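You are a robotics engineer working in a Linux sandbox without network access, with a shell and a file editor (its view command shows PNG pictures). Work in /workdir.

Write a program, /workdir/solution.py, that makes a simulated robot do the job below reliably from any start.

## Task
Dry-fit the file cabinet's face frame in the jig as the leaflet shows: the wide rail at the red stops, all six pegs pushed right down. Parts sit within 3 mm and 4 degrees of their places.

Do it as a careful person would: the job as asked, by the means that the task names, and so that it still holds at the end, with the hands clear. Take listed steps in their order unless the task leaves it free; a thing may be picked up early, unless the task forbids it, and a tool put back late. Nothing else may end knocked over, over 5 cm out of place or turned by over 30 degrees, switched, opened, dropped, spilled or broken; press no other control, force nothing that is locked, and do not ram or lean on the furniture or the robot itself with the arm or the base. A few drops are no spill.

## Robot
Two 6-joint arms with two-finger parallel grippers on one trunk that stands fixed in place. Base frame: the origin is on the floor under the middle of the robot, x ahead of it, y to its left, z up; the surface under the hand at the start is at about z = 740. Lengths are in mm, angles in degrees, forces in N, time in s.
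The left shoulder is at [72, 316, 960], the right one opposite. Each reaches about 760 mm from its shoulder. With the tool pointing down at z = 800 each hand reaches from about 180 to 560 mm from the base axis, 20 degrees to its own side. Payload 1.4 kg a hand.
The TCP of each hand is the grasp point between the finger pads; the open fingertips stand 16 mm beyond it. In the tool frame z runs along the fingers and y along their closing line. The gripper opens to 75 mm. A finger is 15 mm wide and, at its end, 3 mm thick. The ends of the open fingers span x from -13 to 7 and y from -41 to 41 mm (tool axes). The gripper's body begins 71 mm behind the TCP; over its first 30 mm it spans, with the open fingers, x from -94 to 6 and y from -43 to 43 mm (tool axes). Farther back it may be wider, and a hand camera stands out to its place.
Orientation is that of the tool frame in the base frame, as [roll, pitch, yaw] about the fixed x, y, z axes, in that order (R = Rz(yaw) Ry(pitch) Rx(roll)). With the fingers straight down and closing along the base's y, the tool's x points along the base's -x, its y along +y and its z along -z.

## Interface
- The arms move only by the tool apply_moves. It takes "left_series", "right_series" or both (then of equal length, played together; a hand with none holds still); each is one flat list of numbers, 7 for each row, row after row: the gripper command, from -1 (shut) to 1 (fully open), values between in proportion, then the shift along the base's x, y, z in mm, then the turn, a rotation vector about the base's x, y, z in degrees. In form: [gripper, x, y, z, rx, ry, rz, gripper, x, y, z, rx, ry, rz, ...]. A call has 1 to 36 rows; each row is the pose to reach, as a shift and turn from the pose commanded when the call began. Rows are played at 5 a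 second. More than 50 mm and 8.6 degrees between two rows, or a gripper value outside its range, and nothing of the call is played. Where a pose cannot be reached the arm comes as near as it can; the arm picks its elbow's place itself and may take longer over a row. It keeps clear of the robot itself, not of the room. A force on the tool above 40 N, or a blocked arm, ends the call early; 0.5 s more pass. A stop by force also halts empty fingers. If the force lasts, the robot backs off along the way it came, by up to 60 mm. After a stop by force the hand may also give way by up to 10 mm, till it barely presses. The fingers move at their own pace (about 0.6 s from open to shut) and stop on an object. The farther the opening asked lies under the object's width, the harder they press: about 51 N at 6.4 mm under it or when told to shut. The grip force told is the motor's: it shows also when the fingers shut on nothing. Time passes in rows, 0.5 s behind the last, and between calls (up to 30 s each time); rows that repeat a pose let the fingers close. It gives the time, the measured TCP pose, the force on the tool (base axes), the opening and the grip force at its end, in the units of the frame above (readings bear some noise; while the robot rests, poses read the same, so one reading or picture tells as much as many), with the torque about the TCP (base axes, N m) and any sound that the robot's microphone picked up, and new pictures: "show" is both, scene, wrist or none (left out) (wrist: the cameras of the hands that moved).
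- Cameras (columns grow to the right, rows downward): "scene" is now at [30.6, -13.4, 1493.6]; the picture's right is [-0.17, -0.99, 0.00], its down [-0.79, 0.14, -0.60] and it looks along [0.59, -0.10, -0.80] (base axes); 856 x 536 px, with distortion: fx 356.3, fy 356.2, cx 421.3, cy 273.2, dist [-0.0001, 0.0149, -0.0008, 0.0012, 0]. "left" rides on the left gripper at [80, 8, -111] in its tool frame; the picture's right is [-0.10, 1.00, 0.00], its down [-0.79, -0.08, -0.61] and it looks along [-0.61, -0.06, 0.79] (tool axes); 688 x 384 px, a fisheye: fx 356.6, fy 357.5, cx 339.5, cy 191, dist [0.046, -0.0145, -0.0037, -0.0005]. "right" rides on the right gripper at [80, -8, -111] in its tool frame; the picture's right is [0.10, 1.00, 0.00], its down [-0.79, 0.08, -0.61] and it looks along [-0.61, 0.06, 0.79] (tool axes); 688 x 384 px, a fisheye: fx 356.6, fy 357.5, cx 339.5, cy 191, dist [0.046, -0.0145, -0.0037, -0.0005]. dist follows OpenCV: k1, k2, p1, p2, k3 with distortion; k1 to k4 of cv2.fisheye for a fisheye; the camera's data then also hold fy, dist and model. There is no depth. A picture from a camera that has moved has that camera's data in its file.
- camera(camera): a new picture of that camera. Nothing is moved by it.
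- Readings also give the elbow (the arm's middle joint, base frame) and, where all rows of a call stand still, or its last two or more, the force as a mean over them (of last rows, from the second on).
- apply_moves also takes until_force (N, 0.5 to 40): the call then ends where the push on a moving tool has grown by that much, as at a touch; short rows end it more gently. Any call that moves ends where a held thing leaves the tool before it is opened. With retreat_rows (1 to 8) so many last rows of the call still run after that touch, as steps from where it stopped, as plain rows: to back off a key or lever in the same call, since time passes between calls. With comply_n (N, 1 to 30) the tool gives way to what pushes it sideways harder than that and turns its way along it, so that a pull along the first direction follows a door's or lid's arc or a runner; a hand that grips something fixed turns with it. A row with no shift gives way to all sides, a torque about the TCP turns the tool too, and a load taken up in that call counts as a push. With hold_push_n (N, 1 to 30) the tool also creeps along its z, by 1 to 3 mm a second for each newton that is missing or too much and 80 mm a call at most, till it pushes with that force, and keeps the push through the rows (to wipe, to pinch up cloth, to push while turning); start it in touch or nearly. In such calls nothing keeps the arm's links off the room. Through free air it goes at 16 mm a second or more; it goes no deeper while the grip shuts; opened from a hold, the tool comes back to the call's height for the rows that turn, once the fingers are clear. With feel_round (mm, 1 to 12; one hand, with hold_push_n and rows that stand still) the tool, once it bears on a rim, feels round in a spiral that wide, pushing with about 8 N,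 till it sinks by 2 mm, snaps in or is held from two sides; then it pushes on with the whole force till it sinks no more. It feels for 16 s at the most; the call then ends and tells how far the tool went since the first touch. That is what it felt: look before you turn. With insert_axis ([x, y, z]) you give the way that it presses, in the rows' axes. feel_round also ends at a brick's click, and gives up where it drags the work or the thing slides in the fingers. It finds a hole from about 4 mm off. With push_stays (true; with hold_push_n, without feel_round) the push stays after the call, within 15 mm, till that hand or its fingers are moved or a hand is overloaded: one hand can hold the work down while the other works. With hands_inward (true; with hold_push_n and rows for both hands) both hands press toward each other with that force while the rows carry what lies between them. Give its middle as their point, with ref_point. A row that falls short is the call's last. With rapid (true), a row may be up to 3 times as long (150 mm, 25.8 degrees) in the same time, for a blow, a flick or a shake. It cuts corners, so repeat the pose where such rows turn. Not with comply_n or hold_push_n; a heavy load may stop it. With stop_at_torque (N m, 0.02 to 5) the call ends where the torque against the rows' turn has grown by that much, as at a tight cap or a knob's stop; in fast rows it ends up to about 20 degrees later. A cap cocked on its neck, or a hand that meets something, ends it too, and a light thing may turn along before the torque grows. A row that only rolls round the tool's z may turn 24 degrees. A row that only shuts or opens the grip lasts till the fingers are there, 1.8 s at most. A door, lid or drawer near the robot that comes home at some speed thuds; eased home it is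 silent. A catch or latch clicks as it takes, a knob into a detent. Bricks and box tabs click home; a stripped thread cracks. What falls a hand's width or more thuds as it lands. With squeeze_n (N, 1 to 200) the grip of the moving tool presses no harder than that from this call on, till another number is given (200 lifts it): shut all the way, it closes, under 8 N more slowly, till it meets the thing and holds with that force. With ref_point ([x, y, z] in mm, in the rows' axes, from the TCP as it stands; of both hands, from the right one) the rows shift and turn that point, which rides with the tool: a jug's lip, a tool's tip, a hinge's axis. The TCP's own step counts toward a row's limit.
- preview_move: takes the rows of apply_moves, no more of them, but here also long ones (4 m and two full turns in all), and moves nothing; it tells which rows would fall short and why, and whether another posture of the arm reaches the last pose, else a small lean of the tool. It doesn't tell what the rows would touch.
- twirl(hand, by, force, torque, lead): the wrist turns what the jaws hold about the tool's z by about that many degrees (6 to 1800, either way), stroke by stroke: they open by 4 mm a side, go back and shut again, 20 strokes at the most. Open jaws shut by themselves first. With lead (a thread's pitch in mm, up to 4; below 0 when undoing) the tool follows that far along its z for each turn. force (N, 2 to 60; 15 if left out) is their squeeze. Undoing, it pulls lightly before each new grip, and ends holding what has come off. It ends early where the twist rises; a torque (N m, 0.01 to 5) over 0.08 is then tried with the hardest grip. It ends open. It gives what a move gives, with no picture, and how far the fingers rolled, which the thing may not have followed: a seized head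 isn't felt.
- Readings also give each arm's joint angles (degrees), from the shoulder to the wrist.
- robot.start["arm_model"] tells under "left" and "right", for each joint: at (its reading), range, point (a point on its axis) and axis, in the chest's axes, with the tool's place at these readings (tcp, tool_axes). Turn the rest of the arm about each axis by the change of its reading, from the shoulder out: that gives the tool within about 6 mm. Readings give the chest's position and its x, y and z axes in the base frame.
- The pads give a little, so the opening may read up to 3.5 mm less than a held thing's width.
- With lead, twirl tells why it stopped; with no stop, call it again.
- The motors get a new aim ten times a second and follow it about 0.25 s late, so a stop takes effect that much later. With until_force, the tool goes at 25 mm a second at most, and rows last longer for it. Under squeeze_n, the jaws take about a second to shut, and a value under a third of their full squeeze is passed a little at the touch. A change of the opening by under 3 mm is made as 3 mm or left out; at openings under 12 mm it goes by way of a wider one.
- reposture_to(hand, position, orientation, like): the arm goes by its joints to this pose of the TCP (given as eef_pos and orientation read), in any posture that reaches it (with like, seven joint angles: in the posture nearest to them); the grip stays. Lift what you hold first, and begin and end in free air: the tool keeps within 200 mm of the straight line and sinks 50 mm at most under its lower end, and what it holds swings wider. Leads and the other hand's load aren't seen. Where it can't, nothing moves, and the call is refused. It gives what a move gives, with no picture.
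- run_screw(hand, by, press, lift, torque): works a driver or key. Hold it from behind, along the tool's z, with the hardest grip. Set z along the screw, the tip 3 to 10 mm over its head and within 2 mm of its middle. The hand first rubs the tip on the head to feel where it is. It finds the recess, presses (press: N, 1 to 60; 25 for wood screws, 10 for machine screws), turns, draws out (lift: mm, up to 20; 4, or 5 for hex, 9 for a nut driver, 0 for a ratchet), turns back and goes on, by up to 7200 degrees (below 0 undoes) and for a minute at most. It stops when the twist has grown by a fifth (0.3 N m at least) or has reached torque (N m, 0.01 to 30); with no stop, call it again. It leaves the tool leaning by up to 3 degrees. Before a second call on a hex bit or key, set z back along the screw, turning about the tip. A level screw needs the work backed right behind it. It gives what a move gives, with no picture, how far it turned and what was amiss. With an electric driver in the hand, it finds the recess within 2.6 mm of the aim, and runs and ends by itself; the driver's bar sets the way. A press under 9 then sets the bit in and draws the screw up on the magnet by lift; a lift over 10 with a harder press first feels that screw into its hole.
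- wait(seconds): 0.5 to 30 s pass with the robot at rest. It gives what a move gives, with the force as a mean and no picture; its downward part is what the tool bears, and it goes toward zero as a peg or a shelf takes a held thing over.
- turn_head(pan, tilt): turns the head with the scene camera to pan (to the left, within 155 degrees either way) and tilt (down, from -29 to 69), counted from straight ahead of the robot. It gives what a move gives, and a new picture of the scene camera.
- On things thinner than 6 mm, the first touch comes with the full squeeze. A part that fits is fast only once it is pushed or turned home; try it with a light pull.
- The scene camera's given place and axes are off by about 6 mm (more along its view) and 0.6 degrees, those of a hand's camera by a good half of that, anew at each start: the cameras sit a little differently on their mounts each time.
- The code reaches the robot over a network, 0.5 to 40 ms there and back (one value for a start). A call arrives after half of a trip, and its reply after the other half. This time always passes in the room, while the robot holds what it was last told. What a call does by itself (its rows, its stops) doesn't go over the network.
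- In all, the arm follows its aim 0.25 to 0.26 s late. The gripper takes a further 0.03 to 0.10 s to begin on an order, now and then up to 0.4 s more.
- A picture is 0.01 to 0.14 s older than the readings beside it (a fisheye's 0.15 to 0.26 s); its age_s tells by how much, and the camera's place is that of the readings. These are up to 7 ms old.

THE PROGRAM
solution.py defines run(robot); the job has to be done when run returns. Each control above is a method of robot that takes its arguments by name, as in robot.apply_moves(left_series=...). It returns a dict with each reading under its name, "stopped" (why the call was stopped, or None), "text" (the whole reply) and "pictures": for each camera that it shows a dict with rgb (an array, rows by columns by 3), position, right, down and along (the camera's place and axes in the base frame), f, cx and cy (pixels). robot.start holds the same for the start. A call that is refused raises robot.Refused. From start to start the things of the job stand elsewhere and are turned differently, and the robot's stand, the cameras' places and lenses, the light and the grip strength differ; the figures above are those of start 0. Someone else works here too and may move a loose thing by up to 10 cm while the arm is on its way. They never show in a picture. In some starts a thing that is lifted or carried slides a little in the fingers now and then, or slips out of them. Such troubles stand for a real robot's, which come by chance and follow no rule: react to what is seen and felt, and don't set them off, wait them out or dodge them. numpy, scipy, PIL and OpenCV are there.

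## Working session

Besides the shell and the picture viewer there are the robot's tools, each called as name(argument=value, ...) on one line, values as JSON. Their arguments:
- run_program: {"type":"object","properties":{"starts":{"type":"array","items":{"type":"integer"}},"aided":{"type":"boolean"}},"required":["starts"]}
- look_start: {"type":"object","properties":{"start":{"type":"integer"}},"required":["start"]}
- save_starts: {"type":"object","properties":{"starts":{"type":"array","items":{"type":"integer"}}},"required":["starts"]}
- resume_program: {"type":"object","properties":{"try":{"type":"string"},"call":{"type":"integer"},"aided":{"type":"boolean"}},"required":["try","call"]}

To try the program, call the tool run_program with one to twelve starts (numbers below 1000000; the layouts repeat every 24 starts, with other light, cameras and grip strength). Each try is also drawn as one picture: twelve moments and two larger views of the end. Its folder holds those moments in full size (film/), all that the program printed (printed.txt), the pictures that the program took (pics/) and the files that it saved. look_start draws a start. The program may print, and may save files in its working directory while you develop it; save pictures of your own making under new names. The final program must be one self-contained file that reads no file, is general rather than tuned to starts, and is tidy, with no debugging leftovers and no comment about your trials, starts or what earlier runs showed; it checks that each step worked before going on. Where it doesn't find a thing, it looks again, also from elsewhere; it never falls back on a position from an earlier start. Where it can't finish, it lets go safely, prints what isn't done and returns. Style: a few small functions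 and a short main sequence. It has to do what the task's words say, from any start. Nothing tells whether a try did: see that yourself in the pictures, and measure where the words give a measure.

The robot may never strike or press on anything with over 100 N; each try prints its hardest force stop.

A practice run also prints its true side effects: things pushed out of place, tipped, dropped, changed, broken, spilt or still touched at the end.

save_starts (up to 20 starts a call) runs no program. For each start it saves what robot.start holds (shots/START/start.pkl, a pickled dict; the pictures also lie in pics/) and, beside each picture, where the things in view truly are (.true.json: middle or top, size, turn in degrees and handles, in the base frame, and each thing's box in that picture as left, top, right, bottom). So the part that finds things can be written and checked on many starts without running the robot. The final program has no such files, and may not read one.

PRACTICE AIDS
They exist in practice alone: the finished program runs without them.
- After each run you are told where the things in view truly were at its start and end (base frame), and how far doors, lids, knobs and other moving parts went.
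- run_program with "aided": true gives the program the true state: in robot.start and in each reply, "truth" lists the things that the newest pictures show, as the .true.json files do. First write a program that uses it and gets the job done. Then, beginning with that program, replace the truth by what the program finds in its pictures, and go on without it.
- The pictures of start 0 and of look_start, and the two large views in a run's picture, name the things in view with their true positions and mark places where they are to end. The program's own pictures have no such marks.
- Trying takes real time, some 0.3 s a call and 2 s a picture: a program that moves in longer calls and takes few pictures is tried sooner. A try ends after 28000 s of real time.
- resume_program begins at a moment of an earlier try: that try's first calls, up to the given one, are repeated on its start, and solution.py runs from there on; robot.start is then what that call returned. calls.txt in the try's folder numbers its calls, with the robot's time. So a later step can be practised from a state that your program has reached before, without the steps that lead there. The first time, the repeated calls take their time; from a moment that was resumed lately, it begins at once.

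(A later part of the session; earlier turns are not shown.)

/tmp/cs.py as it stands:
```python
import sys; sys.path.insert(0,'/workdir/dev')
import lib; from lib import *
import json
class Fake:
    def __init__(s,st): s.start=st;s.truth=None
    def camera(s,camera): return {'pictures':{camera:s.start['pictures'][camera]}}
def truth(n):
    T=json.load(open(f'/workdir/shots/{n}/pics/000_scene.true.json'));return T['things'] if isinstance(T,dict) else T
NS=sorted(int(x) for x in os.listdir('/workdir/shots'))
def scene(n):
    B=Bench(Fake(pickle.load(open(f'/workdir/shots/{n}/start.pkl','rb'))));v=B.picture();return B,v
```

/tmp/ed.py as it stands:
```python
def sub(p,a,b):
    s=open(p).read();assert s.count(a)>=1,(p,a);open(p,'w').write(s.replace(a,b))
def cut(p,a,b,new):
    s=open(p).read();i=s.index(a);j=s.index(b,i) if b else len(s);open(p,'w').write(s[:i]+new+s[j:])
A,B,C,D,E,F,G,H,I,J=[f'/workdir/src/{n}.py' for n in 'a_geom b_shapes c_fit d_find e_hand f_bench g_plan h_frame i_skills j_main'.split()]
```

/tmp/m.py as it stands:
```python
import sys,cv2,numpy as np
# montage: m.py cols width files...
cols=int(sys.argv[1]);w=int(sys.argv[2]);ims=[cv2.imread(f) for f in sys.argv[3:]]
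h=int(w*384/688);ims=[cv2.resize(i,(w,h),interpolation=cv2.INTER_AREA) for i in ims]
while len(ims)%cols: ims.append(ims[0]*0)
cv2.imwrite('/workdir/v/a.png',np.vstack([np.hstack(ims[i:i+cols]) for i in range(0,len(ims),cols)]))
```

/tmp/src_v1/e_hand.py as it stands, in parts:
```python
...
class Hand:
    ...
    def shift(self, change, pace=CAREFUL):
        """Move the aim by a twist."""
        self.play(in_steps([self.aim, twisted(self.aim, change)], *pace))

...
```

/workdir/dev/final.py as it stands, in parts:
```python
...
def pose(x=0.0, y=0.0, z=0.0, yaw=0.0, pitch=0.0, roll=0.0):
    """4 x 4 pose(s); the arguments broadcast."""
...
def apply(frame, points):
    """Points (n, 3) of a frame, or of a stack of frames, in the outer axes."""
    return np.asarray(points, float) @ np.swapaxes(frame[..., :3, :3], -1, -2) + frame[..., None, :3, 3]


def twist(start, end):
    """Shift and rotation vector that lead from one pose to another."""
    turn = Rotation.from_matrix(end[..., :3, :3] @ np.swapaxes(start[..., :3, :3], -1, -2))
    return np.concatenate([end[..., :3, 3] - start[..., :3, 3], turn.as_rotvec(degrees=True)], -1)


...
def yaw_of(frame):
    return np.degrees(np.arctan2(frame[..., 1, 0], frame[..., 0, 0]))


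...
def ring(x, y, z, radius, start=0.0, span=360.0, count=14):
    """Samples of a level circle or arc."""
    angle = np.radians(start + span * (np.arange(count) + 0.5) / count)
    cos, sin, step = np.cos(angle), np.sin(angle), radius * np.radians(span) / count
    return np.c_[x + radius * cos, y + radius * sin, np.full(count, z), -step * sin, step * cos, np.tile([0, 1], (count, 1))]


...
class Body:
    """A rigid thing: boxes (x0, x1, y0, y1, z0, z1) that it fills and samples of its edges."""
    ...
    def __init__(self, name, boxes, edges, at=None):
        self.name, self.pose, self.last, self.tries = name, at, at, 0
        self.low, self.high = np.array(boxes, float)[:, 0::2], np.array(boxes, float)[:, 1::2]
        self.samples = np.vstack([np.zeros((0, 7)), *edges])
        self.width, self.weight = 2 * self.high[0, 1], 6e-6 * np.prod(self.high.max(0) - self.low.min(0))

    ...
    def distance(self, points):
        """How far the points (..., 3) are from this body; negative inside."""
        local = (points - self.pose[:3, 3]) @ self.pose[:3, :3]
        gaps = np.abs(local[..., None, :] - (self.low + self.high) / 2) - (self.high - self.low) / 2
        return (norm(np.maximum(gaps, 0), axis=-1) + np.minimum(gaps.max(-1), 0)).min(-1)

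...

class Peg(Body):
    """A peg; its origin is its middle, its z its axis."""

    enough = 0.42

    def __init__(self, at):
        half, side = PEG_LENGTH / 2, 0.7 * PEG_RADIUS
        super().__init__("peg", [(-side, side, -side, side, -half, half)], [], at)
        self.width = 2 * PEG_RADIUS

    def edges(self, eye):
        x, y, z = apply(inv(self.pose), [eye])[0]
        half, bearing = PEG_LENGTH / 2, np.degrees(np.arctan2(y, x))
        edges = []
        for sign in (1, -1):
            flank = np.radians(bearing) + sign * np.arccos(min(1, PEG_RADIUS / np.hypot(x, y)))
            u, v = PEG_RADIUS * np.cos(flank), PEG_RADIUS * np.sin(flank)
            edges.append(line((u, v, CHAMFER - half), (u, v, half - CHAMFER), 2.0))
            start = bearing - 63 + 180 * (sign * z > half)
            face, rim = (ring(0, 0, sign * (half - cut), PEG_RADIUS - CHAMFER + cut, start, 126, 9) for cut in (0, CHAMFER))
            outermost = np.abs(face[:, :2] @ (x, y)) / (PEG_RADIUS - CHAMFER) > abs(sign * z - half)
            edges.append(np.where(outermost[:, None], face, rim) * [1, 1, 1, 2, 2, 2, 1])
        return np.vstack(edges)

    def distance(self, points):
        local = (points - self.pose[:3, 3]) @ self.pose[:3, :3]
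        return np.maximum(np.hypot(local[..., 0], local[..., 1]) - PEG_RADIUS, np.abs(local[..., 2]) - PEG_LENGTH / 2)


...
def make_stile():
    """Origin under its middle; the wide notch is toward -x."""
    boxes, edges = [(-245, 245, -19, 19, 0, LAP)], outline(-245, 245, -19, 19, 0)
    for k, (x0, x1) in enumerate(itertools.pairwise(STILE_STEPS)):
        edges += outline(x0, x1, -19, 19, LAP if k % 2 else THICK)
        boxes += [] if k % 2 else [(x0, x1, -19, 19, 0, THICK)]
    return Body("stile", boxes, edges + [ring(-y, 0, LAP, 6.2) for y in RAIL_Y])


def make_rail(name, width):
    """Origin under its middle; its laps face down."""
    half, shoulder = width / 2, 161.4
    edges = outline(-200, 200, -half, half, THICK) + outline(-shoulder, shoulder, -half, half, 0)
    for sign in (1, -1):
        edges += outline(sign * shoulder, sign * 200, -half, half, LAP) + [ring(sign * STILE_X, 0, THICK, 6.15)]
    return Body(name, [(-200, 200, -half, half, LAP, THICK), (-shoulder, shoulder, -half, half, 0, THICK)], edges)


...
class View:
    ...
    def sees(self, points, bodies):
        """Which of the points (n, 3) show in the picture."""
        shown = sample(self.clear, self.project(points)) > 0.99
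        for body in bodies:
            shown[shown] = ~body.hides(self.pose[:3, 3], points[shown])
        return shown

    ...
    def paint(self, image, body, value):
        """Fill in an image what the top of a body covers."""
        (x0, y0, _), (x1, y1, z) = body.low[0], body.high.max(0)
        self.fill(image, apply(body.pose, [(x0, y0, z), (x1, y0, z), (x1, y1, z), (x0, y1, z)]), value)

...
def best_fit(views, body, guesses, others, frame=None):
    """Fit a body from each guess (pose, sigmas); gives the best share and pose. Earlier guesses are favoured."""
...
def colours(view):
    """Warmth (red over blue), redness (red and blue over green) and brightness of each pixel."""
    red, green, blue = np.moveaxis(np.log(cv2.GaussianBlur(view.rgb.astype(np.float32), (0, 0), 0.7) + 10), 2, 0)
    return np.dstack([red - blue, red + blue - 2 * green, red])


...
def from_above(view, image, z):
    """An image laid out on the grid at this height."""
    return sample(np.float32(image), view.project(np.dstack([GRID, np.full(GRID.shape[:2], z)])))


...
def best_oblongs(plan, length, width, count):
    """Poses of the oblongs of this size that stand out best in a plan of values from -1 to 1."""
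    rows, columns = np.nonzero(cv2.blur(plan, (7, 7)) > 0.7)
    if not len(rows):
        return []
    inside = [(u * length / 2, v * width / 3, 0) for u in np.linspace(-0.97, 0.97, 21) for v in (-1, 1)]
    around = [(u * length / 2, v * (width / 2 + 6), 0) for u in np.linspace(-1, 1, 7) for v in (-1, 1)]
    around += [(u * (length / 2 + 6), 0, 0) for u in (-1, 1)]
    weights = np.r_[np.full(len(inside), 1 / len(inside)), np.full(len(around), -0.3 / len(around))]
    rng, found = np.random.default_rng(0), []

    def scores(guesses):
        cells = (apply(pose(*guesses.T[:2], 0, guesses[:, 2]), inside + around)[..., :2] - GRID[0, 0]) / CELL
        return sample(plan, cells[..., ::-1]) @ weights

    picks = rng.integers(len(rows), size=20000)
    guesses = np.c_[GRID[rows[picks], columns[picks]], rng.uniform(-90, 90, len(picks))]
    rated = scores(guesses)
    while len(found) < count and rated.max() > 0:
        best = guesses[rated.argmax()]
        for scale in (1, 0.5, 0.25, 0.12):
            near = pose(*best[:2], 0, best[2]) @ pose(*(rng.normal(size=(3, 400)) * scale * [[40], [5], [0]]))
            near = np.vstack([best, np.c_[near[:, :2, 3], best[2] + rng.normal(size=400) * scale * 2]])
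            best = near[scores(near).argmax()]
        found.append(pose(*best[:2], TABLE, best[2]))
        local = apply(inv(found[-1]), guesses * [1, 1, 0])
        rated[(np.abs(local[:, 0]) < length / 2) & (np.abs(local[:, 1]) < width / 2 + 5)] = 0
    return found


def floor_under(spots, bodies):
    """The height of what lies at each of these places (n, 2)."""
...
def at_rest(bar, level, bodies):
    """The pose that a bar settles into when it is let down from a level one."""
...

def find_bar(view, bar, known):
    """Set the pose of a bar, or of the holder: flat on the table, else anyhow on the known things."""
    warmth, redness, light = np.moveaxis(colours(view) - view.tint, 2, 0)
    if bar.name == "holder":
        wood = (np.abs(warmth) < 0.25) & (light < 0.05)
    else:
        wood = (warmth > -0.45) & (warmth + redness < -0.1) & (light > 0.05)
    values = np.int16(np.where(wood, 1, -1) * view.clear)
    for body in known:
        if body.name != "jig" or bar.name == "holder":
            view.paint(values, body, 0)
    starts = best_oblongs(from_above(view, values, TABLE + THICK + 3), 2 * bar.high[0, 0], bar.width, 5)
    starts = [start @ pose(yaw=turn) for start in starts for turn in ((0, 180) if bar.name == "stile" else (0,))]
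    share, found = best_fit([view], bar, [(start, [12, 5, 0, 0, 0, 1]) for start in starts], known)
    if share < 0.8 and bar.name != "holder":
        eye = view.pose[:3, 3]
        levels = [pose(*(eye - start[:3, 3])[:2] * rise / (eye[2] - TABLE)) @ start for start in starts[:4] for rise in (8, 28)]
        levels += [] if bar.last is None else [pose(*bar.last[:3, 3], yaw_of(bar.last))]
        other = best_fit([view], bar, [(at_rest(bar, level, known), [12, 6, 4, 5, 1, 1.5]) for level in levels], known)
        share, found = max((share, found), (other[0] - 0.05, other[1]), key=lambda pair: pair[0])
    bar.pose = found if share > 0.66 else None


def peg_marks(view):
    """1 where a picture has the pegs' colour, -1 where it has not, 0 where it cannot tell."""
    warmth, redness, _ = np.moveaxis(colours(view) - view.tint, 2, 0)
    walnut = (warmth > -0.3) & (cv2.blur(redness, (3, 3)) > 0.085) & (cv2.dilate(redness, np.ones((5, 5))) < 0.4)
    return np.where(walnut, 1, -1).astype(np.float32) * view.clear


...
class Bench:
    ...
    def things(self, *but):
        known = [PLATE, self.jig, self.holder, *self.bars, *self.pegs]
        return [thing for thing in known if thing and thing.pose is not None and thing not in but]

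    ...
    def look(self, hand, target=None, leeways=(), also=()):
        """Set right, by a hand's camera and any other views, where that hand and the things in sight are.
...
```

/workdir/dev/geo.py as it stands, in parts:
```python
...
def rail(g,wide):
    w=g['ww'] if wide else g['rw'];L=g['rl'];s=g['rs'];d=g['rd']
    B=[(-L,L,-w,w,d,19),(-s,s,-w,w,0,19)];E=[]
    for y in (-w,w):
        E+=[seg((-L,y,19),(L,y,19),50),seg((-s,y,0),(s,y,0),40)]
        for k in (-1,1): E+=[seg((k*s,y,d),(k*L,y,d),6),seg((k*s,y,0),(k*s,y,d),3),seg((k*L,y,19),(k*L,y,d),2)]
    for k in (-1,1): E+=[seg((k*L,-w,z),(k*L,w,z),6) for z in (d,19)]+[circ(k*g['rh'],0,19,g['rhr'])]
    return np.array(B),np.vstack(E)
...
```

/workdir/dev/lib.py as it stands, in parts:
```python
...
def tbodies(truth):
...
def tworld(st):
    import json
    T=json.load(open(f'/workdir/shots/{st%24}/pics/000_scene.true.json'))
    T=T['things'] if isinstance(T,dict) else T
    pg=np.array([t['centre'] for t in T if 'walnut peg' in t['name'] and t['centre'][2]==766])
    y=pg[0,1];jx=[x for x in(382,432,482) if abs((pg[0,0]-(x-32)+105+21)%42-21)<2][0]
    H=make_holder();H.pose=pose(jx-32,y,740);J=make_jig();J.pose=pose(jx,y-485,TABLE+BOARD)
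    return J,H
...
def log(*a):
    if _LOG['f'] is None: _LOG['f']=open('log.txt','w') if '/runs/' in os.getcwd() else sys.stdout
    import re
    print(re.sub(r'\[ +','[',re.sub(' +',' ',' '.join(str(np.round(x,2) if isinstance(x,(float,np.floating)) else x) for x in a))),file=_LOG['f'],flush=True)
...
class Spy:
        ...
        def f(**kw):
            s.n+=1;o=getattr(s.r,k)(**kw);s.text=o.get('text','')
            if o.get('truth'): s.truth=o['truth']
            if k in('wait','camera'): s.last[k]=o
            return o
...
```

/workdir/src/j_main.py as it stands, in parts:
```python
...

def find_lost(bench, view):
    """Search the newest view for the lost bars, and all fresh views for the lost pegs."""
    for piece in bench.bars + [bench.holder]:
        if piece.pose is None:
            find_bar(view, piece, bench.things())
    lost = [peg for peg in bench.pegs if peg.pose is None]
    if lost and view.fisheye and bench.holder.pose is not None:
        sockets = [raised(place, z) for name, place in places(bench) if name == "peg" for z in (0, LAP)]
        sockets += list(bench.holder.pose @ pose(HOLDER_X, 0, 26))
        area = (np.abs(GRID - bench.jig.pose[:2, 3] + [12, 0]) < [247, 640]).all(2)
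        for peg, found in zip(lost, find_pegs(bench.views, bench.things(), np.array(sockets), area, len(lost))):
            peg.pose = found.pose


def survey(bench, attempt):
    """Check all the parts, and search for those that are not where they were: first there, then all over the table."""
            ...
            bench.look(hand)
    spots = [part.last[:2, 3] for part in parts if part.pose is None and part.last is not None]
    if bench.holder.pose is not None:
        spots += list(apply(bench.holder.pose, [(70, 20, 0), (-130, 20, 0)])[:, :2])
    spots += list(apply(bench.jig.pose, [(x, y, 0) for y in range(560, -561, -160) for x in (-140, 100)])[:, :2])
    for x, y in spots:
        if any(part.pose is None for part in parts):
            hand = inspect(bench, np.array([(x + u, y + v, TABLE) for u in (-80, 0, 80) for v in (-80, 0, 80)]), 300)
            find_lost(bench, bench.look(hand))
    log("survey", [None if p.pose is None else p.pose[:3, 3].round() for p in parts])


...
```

```bash
cd /workdir; cat > /tmp/lq <<'E'
#!/bin/bash
grep -v -E "^(l|r) [0-9]+ lag|^route|peg\?|in sight|^easiest|anchors|^(time|left_|right_|chest|head|STOP|stopped)" "$@" | sed -E 's/^(look [a-z]+) \[[^]]*\] (.{0,60}).*/\1 \2/; s/^survey.*/survey/' | awk '/^ pic/{printf " p%s",$2;next}{printf "\n%s",substr($0,1,130)}'
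E
chmod +x /tmp/lq; /tmp/lq runs/021_start6/log.txt | awk '/^plan wide/{f=1} f' | head -110
```

```text
plan wide rail [368.14 416.34 740. ] 0.06 0 place 0 1 0.03 0.03 to [381.75 220.5 752.5 ] tool [0.26 0.01 -0.97] [0.26 0. -0.97]
 target 0.99 [0.95 -0.06 -0.02 0. 0. -0.07]
look left jig 0.86/160 holder 0.80/64 stile 0.97/95 stile 0.96/126 nar p16
gripped [-0.13 -0.28 -0.43 -0.09 -0.13 0.01] 49.8
left joints allow a turn about the tool's z of: [130.0, -110.0]
TROUBLE the left arm stopped: stopped in row 6 (left hand): the held thing left the tool; the commanded pose is now the measured o
find_bar wide rail 0.82 [386.03 403.97 740. 0. 0. 8.13] p17
survey
TODO 9 call 122
plan wide rail [386.03 403.97 740. ] 0.06 0 place 0 1 0.03 0.03 to [381.75 220.5 752.5 ] tool [0.26 0.04 -0.97] [0.26 0. -0.97]
 target 0.99 [1.69 0.34 0.17 -0. -0. 0.09]
look left jig 0.86/168 holder 0.89/64 stile 0.97/95 stile 0.95/143 nar p18
gripped [0.34 0.18 1.29 -0.14 -0. -0.02] 49.8
 target 0.81 [-2.15 0.01 -0.18 0.03 -0.08 0.16]
look left jig 0.88/130 holder 0.83/42 stile 0.92/78 stile 0.93/158 nar p19
tip [0. 0.2 0.6 0.8] [0.01 3.5 -0. ]
 over [0.54 -0.51 0.29 0.1 0.39 -0.16]
 push [5.08 -1.59 -5.42 -0.12 -1.14 -0.06]
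 pull [3.9 -7. -3.27 -1.6 -0.99 -0.12]
 up [3.85 -1.46 -4.32 -0.36 -0.71 -0.13]
 in [3.85 -0.75 -4.02 -0.17 -0.8 0.02]
 swing 3 [0.24 0.5 0.52 -0.02 -0.09 -0.13]
 home [0.65 -0.19 1.01 -0.1 -0.29 -0.16]
TRUTH [382.0, 227.0, 761.0] -90.0 0 [752.0, 771.0] est [381.75 220.5 762. ] 0.06 jig [381.95 12.5 ]
look left jig 0.93/87 holder 0.74/48 stile 0.50/57 stile 0.78/99 peg 0 p20
examine 0.96 [0.14 -0.95 -0.37 0. -0.05 -0.06] p21
TRUTH [382.0, 227.0, 761.0] -90.0 0 [752.0, 771.0] est [381.88 219.55 761.63] -0.01 jig [381.95 12.5 ]
TODO 8 call 155
plan narrow rail [407.34 -414.8 740. ] 0.06 1 place 0 1 0.03 0.03 to [382.04 -88.3 752.5 ] tool [0.26 0.04 -0.97] [0.26 0. -0.97]
 target 0.99 [-0.08 0.35 -0.07 0. 0. -0.07]
look right jig 0.88/164 holder 0.97/48 stile 0.94/83 stile 0.93/145 wid p22
gripped [0.44 -0.45 -0.04 -0.02 0.13 -0.08] 37.8
 target 0.84 [-0.16 0.01 0.54 -0.06 -0.17 -0.19]
look right jig 0.91/137 holder 0.98/48 stile 0.96/70 stile 0.90/89 wide p23
tip [0. 0.2 0.6 0.8] [-0.02 3.5 0. ]
 over [0.03 -0.74 -0.59 0.04 0.05 -0.23]
 push [2.96 1.03 -7.75 0.48 -0.62 0.15]
 pull [2.99 -6.43 -4.01 -1.02 -0.48 0.19]
 up [2.78 -1.64 -4.41 -0.04 -0.33 0.17]
 in [1.33 0.68 -4.4 0.15 -0.31 0.43]
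 swing 3 [1.67 -0.45 -4.22 0.24 -0.01 0.16]
 swing 4 [-0.04 -0.04 0.63 0.69 0.62 0.21]
 home [-0.06 0.57 0.93 0.6 0.51 0.28]
TRUTH [381.0, -81.0, 761.0] -90.0 0 [752.0, 771.0] est [382.04 -88.3 762. ] 0.06 jig [381.95 12.5 ]
look right jig 0.93/142 stile 0.70/113 stile 0.78/108 wide r 0.99/45 na p24
examine 0.93 [-0.24 -0.54 -0.59 -0.25 -0. -0.06] p25
TRUTH [381.0, -81.0, 761.0] -90.0 0 [752.0, 771.0] est [381.8 -88.8 761.41] -0.0 jig [381.95 12.5 ]
TODO 7 call 191
plan narrow rail [395.06 -533.41 740. ] 0.06 1 place 0 1 0.03 0.03 to [382.15 -201.6 752.5 ] tool [0.26 -0.02 -0.97] [0.26 0. -0.9
 target 0.99 [-0.15 -0.18 0.05 0. -0. -0.12]
look right jig 0.89/171 holder 0.97/48 stile 0.97/70 stile 0.92/106 wid p26
gripped [-0.03 0.15 0.78 -0.15 0.11 0.06] 37.8
right joints allow a turn about the tool's z of: [130.0, -110.0]
TROUBLE the right arm stopped: stopped in row 12 (right hand): the held thing left the tool; the commanded pose is now the measure
find_bar narrow rail 0.79 [456.37 -366.87 739.47 -0.08 0.69 -9.89] p27
survey
TODO 7 call 210
plan narrow rail [456.37 -366.87 739.47] 0.1 1 place 0 1 0.07 0.03 to [382.15 -201.6 752.5 ] tool [0.24 -0.04 -0.97] [0.26 0. -0.9
 target 0.9 [-6.27 0.65 -0.37 0.31 0.32 0.29]
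look right jig 0.90/201 holder 0.98/48 stile 0.96/70 stile 0.94/139 wid p28
gripped [0.8 -0.78 1.04 -0.02 -0.27 -0.19] 37.8
 target 0.72 [8.88 0.02 1.13 -0.08 -1.16 -0.36]
look right jig 0.89/123 holder 0.98/48 stile 0.91/58 stile 0.88/98 wide p29
tip [0. 0.2 0.6 0.8] [-0.03 3.5 0. ]
 over [0.07 -0.56 -0.43 -0. 0.06 -0.03]
 push [0.95 1.42 -12.12 0.11 -0.13 0.19]
 pull [1.36 -6.19 -10.66 -0.84 -0.43 -0.34]
 up [0.58 -0.07 -13.65 0.81 -0.31 0.03]
 in [0.47 1.15 -13.53 1.01 -0.3 0.18]
 target 0.66 [-1.07 0.02 -0.09 0.04 1.21 0.27]
look right jig 0.88/127 holder 0.98/48 stile 0.94/53 stile 0.89/99 wide p30
tip [0. 0.2 0.6 0.8] [0.01 -3.5 -0. ]
 over [0.49 -0.02 -0.69 0.07 0.35 0.1 ]
 push [1.94 0.5 -11.77 -0.29 -0.54 -0.11]
 pull [1.5 3.04 -11.42 0.09 -0.54 0.1 ]
 up [1.49 -3.22 -17. -2.21 -0.87 -0.07]
 in [1.29 -4.54 -16.89 -2.21 -0.87 -0.17]
 target 0.69 [0.46 0.02 0.06 -0.01 -0.72 0.04]
look right jig 0.88/129 holder 0.98/48 stile 0.94/52 stile 0.90/100 wid p31
tip [0. 0.2 0.6 0.8] [-0. 3.5 0. ]
 over [0.1 -0.51 -0.97 0.09 -0.18 -0.02]
 push [1.17 0.65 -12.59 0.09 -0.18 0.07]
 pull [1.58 -5.75 -11. -0.89 -0.17 -0.46]
 up [-0.83 -1.92 -8.68 0.07 0.39 0.06]
 in [-0.73 -1.21 -8.36 0.17 0.4 0.08]
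 swing 3 [-0.94 -1.42 -8.67 0.16 0.49 0.18]
 swing 4 [-1.54 -0.49 -8.52 0.16 0.7 0.18]
 swing 5 [-11.23 -1.24 -8.76 0.15 2.9 0.23]
 swing 5 [-11.03 -1.45 -8.34 0.16 2.8 0.13]
 home [-11.04 -1.14 -8.23 0.16 2.8 0.13]
 target 0.7 [-1.26 0.01 -0.7 0.04 3.82 0.11]
look right jig 0.87/127 holder 0.98/48 stile 0.92/56 stile 0.90/103 wid p32
tip [0. 0.2 0.6 0.8] [-0.01 -3.5 -0. ]
 over [1.46 0.31 0.59 0.27 -0.15 0.06]
 push [2.04 0.13 -11.18 -0.5 -0.44 0.01]
 pull [1.41 2.26 -10.85 -0.21 -0.44 0.2 ]
 up [1.09 -4.06 -16.57 -2.44 -0.32 -0.01]
 in [0.68 -3.95 -16.68 -2.54 -0.32 -0.04]
TROUBLE the narrow rail would not go in call 276
```

```bash
cd /workdir; python /tmp/m.py 2 900 runs/021_start6/o028_0.jpg runs/021_start6/o028_1.jpg runs/021_start6/o029_0.jpg runs/021_start6/o029_1.jpg
```

```text
(no output)
```

View /workdir/v/a.png

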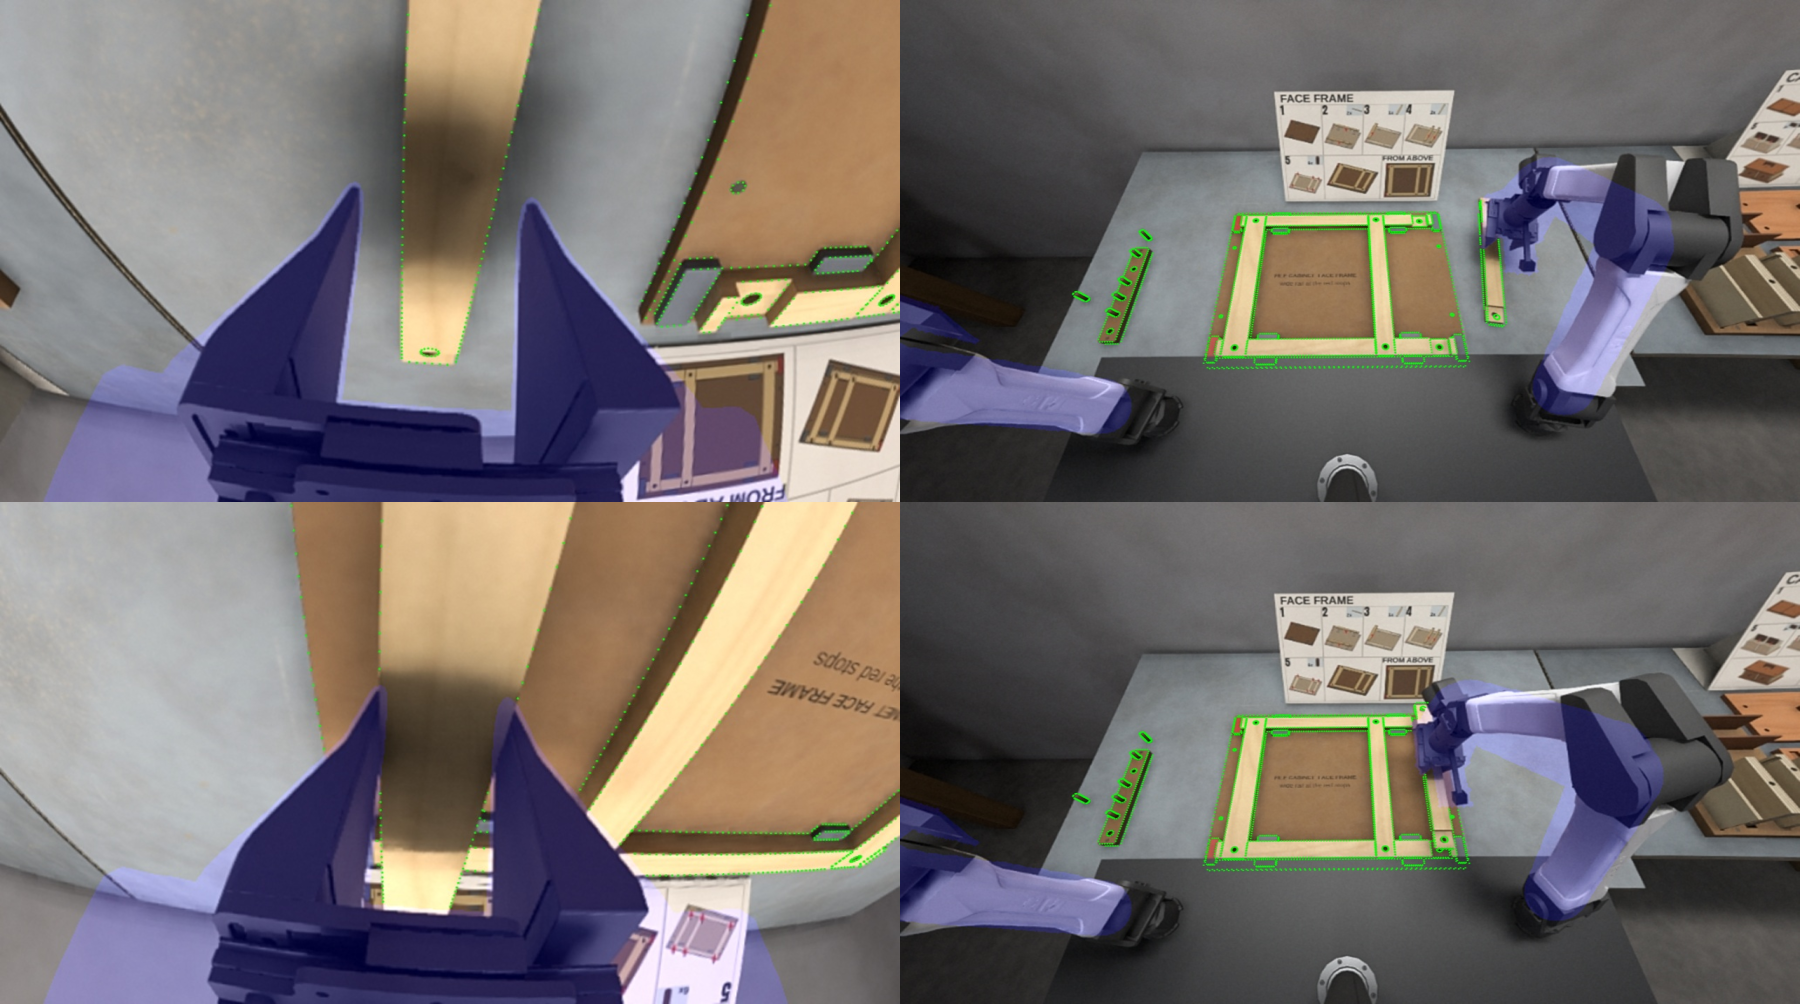

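```bash
cd /workdir; for s in 1 17 19; do echo "== $s"; /tmp/lq runs/021_start$s/log.txt | grep -m1 -B7 -A8 "stile is not where"; done; echo == 12;  grep -v -E "^route|peg\?|in sight|^easiest|anchors" runs/021_start12/log.txt | cut -c1-140 | grep -B12 -A0 "^STOP"; /tmp/lq runs/021_start23/log.txt | grep -m1 -B2 "no hand"
```

```text
== 1
TODO 10 call 77
plan stile [442.18 -56.15 752.5 ] 0.89 0 place 4 7 0.05 0.84 to [602.63 72.33 766. ] tool [0.29 -0.41 -0.87] [0.3 -0.5 -0.81]
 target 0.88 [-2.49 0.75 -0.5 -0. 0. 0.04]
look left jig 0.84/237 holder 0.99/46 stile 0.91/106 wide r 0.76/35 na p11
gripped [-0.87 -0.69 0.67 0.13 0.01 -0.24] 37.7
 target 0.59 [0.14 -1.18 -0.22 -0.16 -0.05 -0.14]
look left jig 0.62/264 holder 0.95/46 stile 0.92/167 wide r 0.84/6 nar p12
TROUBLE the stile is not where it was call 94
lowered [1.97 0.07 0.35 -0.05 -0.26 0.04]
find_bar stile 0.82 [516.03 199.62 740. 0. 0. -84.3 ] p13
survey
TODO 10 call 110
plan stile [516.03 199.62 740. ] 11.28 0 place 5 7 10.4 0.88 to [602. 72.33 767.53] tool [0.03 -0.26 -0.97] [0.41 -0.26 -0.88]
TROUBLE no hand can move the stile from where it is call 110 p14
survey
TODO 10 call 113
== 17
look left jig 0.72/186 stile 0.57/73 wide r 0.72/13 narrow 0.59/24 p24
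examine 0.86 [-0.3 -0.02 -0.17 -0.08 0.2 0.05] p25
TRUTH [201.0, -30.0, 762.0] -90.0 0 [752.0, 771.0] est [200.21 -21.67 761.83] -90.07 jig [381.48 -22.06]
TODO 10 call 116
plan stile [417.76 -351.79 740. ] 1.1 1 place 2 7 0.13 0.97 to [553.19 -22.44 762.8 ] tool [-0.26 -0.01 -0.97] [0.17 0.26 -0.95]
 target 0.46 [1.9 -0.07 0.14 -0. 0. -0.03]
look right jig 0.86/181 holder 0.95/49 stile 0.89/83 wide r 0.49/47 nar p26
TROUBLE the stile is not where it was call 122
find_bar stile 0.53 [861.53 -164.38 740. 0. 0. 171.47] p27
look right jig 0.91/60 wide r 0.60/46 narrow 0.97/58 p28
find_bar stile 0.86 [458.56 -351.5 739.46 0.03 -0.05 1.36]
survey
TODO 10 call 131
plan stile [458.56 -351.5 739.46] 1.19 1 place 31 7 0.08 1.11 to [405.27 -70.02 752.5 ] tool [0. 0. -1.] [0. -0. -1.]
 target 0.94 [0.26 0.14 -0.03 0. -0. -0.14]
look right jig 0.86/209 holder 0.95/49 stile 0.89/83 wide r 0.48/58 nar p29
== 19
look left jig 0.67/182 stile 0.41/43 wide r 0.71/19 narrow 0.77/17 p18
examine 0.83 [-0.59 0.48 -0.39 -0.19 0.34 0.1 ] p19
TRUTH [201.0, -30.0, 762.0] -90.0 0 [752.0, 771.0] est [199.98 -29.41 761.61] -89.91 jig [381.52 -29.96]
TODO 10 call 92
plan stile [299.91 -307.07 754.87] 0.88 1 place 5 7 0.02 0.85 to [551.74 -29.99 767.53] tool [0.26 0.41 -0.87] [0.41 0.26 -0.88]
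 target 0.25 [-0.82 4.91 0.32 -0.3 0.11 0.28]
look right jig 0.85/332 holder 0.88/73 stile 0.87/99 wide r 0.61/51 nar p20
TROUBLE the stile is not where it was call 98
find_bar stile 0.91 [429.01 -341.74 740. 0. 0. 0.56] p21
survey
TODO 10 call 102
plan stile [429.01 -341.74 740. ] 1.39 1 place 121 7 0.03 1.36 to [381.51 -105.18 752.5 ] tool [0.26 0. -0.97] [0.12 -0.23 -0.97]
 target 0.97 [0.14 0. -0.02 0. 0. -0.21]
look right jig 0.86/252 holder 0.97/60 stile 0.87/99 wide r 0.56/71 nar p22
gripped [-0.14 -0.56 0.58 0.09 0.01 -0.11] 37.8
 target 0.88 [-0.61 0.76 -0.03 -0.17 0.05 -0.2 ]
== 12
l 7 lag [-4.08 3.38 -7.49 1.29 1.19 0.31] F [2.2 -1.3 -2.8] 37.8 [567. 46. 772.]
l 7 lag [-5.03 3.9 -17.59 1.6 1.55 0.42] F [14.4 -3.4 -5.1] 37.8 [563. 48. 799.]
 target 0.81 [0.19 1.44 -7.22 2.74 -0.37 0.42]
look left [1.66 10.5 -3.52 0.02 2.26 -0.2 ] jig 0.94/86 holder 0.91/41 stile 0.92/93 narrow 0.87/43 narrow 0.79/59 peg 1.00/9 peg 0.92/5 peg
 pic 16
tip [0. 2.85 0.76 2.05] [-3.5 0.06 0. ]
l 6 lag [-6.88 4.5 -17.72 1.82 2.46 0.71] F [12.6 -3.9 -6.2] 37.8 [564. 48. 804.]
l 2 lag [-6.27 4.38 -12.72 1.9 2.25 0.85] F [-2.4 -0.3 -2.6] 37.8 [565. 48. 802.]
l 1 lag [-4.92 3.77 -7.75 1.59 1.71 0.55] F [-3.1 0.8 -0.8] 37.8 [566. 47. 801.]
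l 1 lag [-4.43 3.79 -7.36 1.41 1.3 0.6 ] F [2.9 -0.4 -1. ] 37.8 [565. 48. 796.]
 over [-0.74 0.05 -0.39 0.26 0.65 0.04]
l 5 lag [3.16 -2.91 10.77 1.14 -1.43 0.33] F [1.6 0. -0.9] 37.8 [564. 47. 778.]
STOP time_s: 249.2
TODO 1 call 452
plan peg [168.34 420.61 760.03] 8.97 0 place 2 1 7.51 1.46 to [408.95 -18.1 772.5 ] tool [-0.22 -0.6 -0.77] [0.58 0.28 -0.77]
TROUBLE no hand can move the peg from where it is call 452 p54
```

```bash
cd /workdir; python /tmp/m.py 2 900 runs/021_start1/o012_0.jpg runs/021_start1/o012_1.jpg runs/021_start17/o003_0.jpg runs/021_start17/o009_0.jpg
```

```text
(no output)
```

View /workdir/v/a.png

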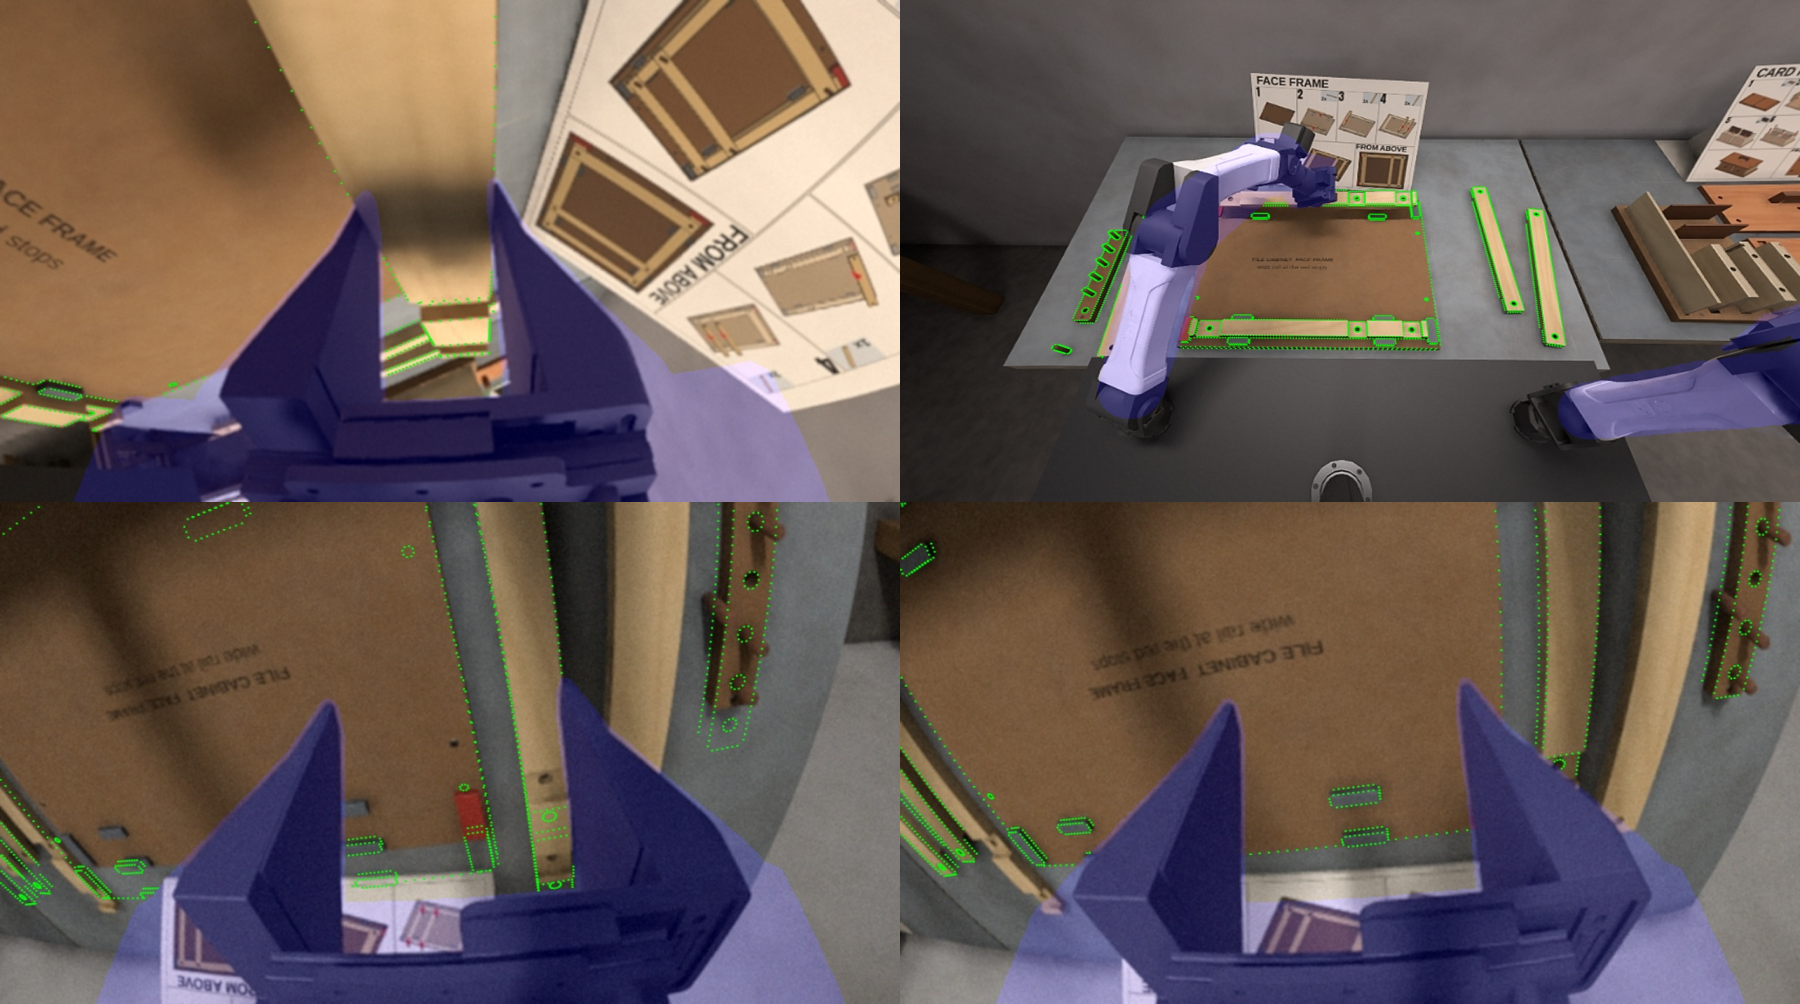

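```bash
cd /workdir; cp -r src /tmp/src_v2; cat > /tmp/e2.py <<'E'
exec(open('/tmp/ed.py').read())
# --- shapes
sub(B,'''        self.name, self.pose, self.last, self.tries = name, at, at, 0
''','''        self.name, self.pose, self.last, self.tries, self.quarter = name, at, at, 0, 0
''')
sub(B,'''class Peg(Body):''','''class Bar(Body):
    """A stile or rail. Its origin is under its middle and its z up, whichever side it lies on."""

    def __init__(self, name, boxes, edges):
        super().__init__(name, boxes, edges)
        self.upright = self.low, self.high, self.samples

    def lay(self, quarter):
        """Have it lie rolled by so many quarter turns from the right way up."""
        low, high, samples = self.upright
        self.quarter = quarter % 4
        self.width, height = np.roll([2 * high[0, 1], THICK], quarter)
        frame = pose(z=height / 2, roll=90 * quarter) @ pose(z=-LAP)
        self.low, self.high = np.sort([apply(frame, low), apply(frame, high)], 0)
        self.samples = np.c_[apply(frame, samples[:, :3]), samples[:, 3:6] @ frame[:3, :3].T, samples[:, 6]]


class Peg(Body):''')
sub(B,'''    """Origin under its middle; the wide notch is toward -x."""''','''    """Its notches face up; the wide one is toward -x."""''')
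sub(B,'''    return Body("stile", boxes, edges + [ring(-y, 0, LAP, 6.2) for y in RAIL_Y])''','''    return Bar("stile", boxes, edges + [ring(-y, 0, z, 6.2) for y in RAIL_Y for z in (0, LAP)])''')
sub(B,'''    """Origin under its middle; its laps face down."""''','''    """Its laps face down."""''')
sub(B,'''[ring(sign * STILE_X, 0, THICK, 6.15)]
    return Body(name,''','''[ring(sign * STILE_X, 0, z, 6.15) for z in (LAP, THICK)]
    return Bar(name,''')
sub(C,'''(x0, y0, _), (x1, y1, z) = body.low[0], body.high.max(0)''','''(x0, y0, _), (x1, y1, z) = body.low.min(0), body.high.max(0)''')
# --- finding
sub(D,'cv2.blur(plan, (7, 7)) > 0.7','cv2.blur(plan, (5, 5)) > 0.7')
sub(D,'(u * length / 2, v * width / 3, 0)','(u * length / 2, v * width / 4, 0)')
sub(D,'rated.max() > 0:','rated.max() > 0.15:')
cut(D,'def find_bar(','def peg_marks','''def wood_plan(view, piece, known):
    """A plan of where a picture has the colour of the bars, or of the holder: 1 if so, -1 if not, 0 if it cannot tell."""
    warmth, redness, light = np.moveaxis(colours(view) - view.tint, 2, 0)
    if piece.name == "holder":
        wood = (np.abs(warmth) < 0.25) & (light < 0.05)
    else:
        wood = (warmth > -0.4) & (warmth + redness < -0.1) & (light > -0.5)
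    values = np.int16(np.where(wood, 1, -1) * view.clear)
    for body in known:
        if body.name != "jig" or piece.name == "holder":
            view.paint(values, body, 0)
    return from_above(view, values, TABLE + THICK)


def lying_guesses(eye, bar, oblong, known):
    """Guesses (pose, sigmas) for a bar that the eye sees as this oblong: flat on the table or board, or at rest on other things."""
    flat, slanted = [], []
    for floor in TABLE + np.array([0, BOARD, BOARD + THICK]):
        rise = floor + 0.7 * bar.high[:, 2].max() - TABLE - THICK
        level = pose(*(eye - oblong[:3, 3])[:2] * rise / (eye[2] - TABLE - THICK), floor - TABLE) @ oblong
        rest = at_rest(bar, level, known)
        if floor_under(level[None, :2, 3], [body for body in known if body.name == "jig"]) == floor:
            flat.append((level, [12, 6, 0, 0, 0, 1]))
        if abs(rest[2, 3] - floor) < 11 and (floor > TABLE + BOARD or not np.allclose(rest, level, atol=1e-3)):
            slanted.append((rest, [12, 6, 4, 5, 1, 1.5]))
    return flat + slanted


def bar_fits(views, bar, known):
    """(merit, name, quarter, pose) for each way that a bar may lie in the first of the views."""
    eye, fits = views[0].pose[:3, 3], []
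    oblongs = best_oblongs(wood_plan(views[0], bar, known), 2 * bar.high[0, 0], 38, 5)
    oblongs += [] if bar.last is None else [pose(*bar.last[:2, 3], TABLE, yaw_of(bar.last))]
    for oblong, quarter in itertools.product(oblongs, range(4)):
        bar.lay(quarter)
        guesses = [guess for turn in ((0, 180) if bar.name == "stile" else (0,))
                   for guess in lying_guesses(eye, bar, oblong @ pose(yaw=turn), known)]
        share, found = best_fit(views, bar, guesses, known)
        if share > 0.66:
            fits.append((share - 0.03 * (quarter > 0) - 0.03 * (found[2, 2] < 0.99999), bar.name, quarter, found))
    bar.pose = None
    return fits


def find_bars(views, lost, known):
    """Set the poses of lost bars. Where several explain the same wood, the one that fits best gets it."""
    fits = [entry for bar in {bar.name: bar for bar in lost}.values() for entry in bar_fits(views, bar, known)]
    placed = [body for body in known if isinstance(body, Bar)]
    for merit, name, quarter, found in sorted(fits, key=lambda entry: -entry[0]):
        bar = next((bar for bar in lost if bar.name == name and bar.pose is None), None)
        axis = apply(found, [(x, 0, LAP) for x in range(-160, 161, 40)])
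        if bar and all(np.median(other.distance(axis)) > 10 for other in placed):
            bar.lay(quarter)
            bar.pose = found
            placed.append(bar)
            log("find_bar", name, merit, quarter, twist(np.eye(4), found), "rivals", [(n[:4], q, round(float(m), 2)) for m, n, q, f in fits if norm(f[:3, 3] - found[:3, 3]) < 60])


def find_holder(view, holder, known):
    oblongs = best_oblongs(wood_plan(view, holder, known), 2 * holder.high[0, 0], holder.width, 5)
    share, found = best_fit([view], holder, [(oblong, [12, 5, 0, 0, 0, 1]) for oblong in oblongs], known)
    log("find_holder", share)
    holder.pose = found if share > 0.66 else None


''')
sub(J,'''def find_lost(bench, view):
    """Search the newest view for the lost bars, and all fresh views for the lost pegs."""
    for piece in bench.bars + [bench.holder]:
        if piece.pose is None:
            find_bar(view, piece, bench.things())
''','''def find_lost(bench, view, *also):
    """Search the newest view for the lost bars, and all fresh views for the lost pegs."""
    find_bars([view, *also], [bar for bar in bench.bars if bar.pose is None], bench.things())
    if bench.holder.pose is None:
        find_holder(view, bench.holder, bench.things())
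''')
sub(J,'find_lost(bench, bench.look(hand))','find_lost(bench, bench.look(hand), scene)')
E
python /tmp/e2.py
cat > /tmp/t2.py <<'E'
exec(open('/tmp/cs.py').read())
L=[];lib.log=lambda *a:L.append(a)
os.environ['OMP_NUM_THREADS']='1'
k,m=int(sys.argv[1]),int(sys.argv[2]);ns=[int(a) for a in sys.argv[3:]] or NS[k::m]
for n in ns:
    try: B,v=scene(n)
    except Trouble as e: continue
    J,H=tworld(n);T=[b for b in tbodies(truth(n)) if b.name!='peg'];shift=B.jig.pose@inv(J.pose)
    for b in T+[H]: b.pose=shift@b.pose
    L.clear();t=time.time();find_lost(B,v);t=time.time()-t;out=[]
    for b in T+[H]:
        vis=v.sees(apply(b.pose,[(x,0,21) for x in np.linspace(-1,1,20)*b.high[0,0]]),[PLATE]).mean()
        c=[x for x in B.things() if x.name==b.name and norm(x.pose[:3,3]-b.pose[:3,3])<7 and x.quarter==0 and (b.name!='stile' or x.pose[:3,0]@b.pose[:3,0]>0)]
        if not c and vis>.6: out.append(f'MISS {b.name} vis {vis:.1f}')
    for x in B.things(PLATE,B.jig):
        if not [b for b in T+[H] if x.name==b.name and norm(x.pose[:3,3]-b.pose[:3,3])<7 and x.quarter==0 and (b.name!='stile' or x.pose[:3,0]@b.pose[:3,0]>0)]: out.append(f'FALSE {x.name} q{x.quarter} {x.pose[:3,3].round()} d={min(norm(x.pose[:3,3]-b.pose[:3,3]) for b in T+[H]):.0f} vis={v.sees(apply(x.pose,[(u,0,41) for u in np.linspace(-1,1,20)*x.high[0,0]]),[PLATE]).mean():.1f}')
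    mg=[a[2]-max([r[2] for r in a[6] if (r[0],r[1])!=(a[1][:4],a[3])],default=0) for a in L if a[0]=='find_bar']
    print(n,f'{t:.0f}s',f'min merit {min(a[2] for a in L if a[0]=="find_bar"):.2f} margin {min(mg):.2f}',*out,flush=True)
    if len(sys.argv)>3:
        for a in L: print(*a)
E
export OMP_NUM_THREADS=1 OPENBLAS_NUM_THREADS=1; (timeout 560 python /tmp/t2.py 0 4 > /tmp/o0 2>&1 & timeout 560 python /tmp/t2.py 1 4 > /tmp/o1 2>&1; wait); cat /tmp/o0 /tmp/o1
```

```text
0 11s min merit 0.80 margin 0.16
8 11s min merit 0.80 margin 0.17
12 10s min merit 0.87 margin 0.13 MISS narrow rail vis 0.7
16 10s min merit 0.80 margin 0.18
20 11s min merit 0.78 margin 0.17
100 11s min merit 0.81 margin 0.09 MISS narrow rail vis 0.7
104 11s min merit 0.81 margin 0.18
112 11s min merit 0.80 margin 0.19
116 10s min merit 0.80 margin 0.14
124 11s min merit 0.80 margin 0.17
128 11s min merit 0.81 margin 0.17
132 10s min merit 0.87 margin 0.17 MISS narrow rail vis 0.7
136 11s min merit 0.80 margin 0.15
140 11s min merit 0.77 margin 0.14
144 10s min merit 0.79 margin 0.16
148 11s min merit 0.81 margin 0.16 MISS narrow rail vis 0.7
1 11s min merit 0.81 margin 0.16
9 11s min merit 0.77 margin 0.10
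13 11s min merit 0.81 margin 0.15
21 11s min merit 0.77 margin 0.19
101 10s min merit 0.81 margin 0.17
105 9s min merit 0.71 margin 0.04 MISS narrow rail vis 1.0 FALSE stile q0 [ 667. -301.  740.] d=263 vis=0.5
109 11s min merit 0.80 margin 0.18
113 10s min merit 0.82 margin 0.08
117 11s min merit 0.81 margin 0.15 MISS narrow rail vis 0.7
129 10s min merit 0.85 margin 0.15
133 11s min merit 0.80 margin 0.17
137 10s min merit 0.82 margin 0.07
141 11s min merit 0.80 margin 0.16
145 10s min merit 0.86 margin 0.14 MISS holder vis 0.8
153 9s min merit 0.78 margin 0.10
157 11s min merit 0.80 margin 0.16
```

```bash
cd /workdir; ls runs/021_start6/pics | head -12; ls runs/021_start6/pics | grep scene.png | tr '\n' ' '; head -8 runs/021_start6/calls.txt; cat runs/021_start6/pics/$(ls runs/021_start6/pics | grep scene.json | head -1) | tr -d ' \n' | cut -c1-600; du -sh runs; df -h /workdir | tail -1
```

```text
000_left.json
000_left.png
000_right.json
000_right.png
000_scene.json
000_scene.png
006_scene.json
006_scene.png
007_scene.json
007_scene.png
012_right.json
012_right.png
000_scene.png 006_scene.png 007_scene.png 025_scene.png 040_scene.png 052_scene.png 057_scene.png 058_scene.png 064_scene.png 079_scene.png 090_scene.png 094_scene.png 095_scene.png 119_scene.png 120_scene.png 125_scene.png 142_scene.png 144_scene.png 156_scene.png 172_scene.png 176_scene.png 177_scene.png 182_scene.png 194_scene.png 211_scene.png 215_scene.png 216_scene.png 218_scene.png 236_scene.png 239_scene.png 250_scene.png 262_scene.png 274_scene.png 292_scene.png 1 7.5 s apply_moves
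2 8.4 s apply_moves
3 14.7 s apply_moves
4 15.8 s turn_head
5 15.8 s camera
6 28.0 s apply_moves
7 28.9 s apply_moves
8 29.9 s wait
{"position":[17.2,-0.9,1478.8],"right":[-0.0146,-0.9999,0.0],"down":[-0.9058,0.0132,-0.4235],"along":[0.4234,-0.0062,-0.9059],"f":326.6,"cx":421.3,"cy":273.2,"fy":326.5,"dist":[-0.0001,0.0149,-0.0008,0.0012,0],"model":"radial","age_s":0.042}
1.6G	runs
/dev/vda        252G  3.5G   78G   5% /
```

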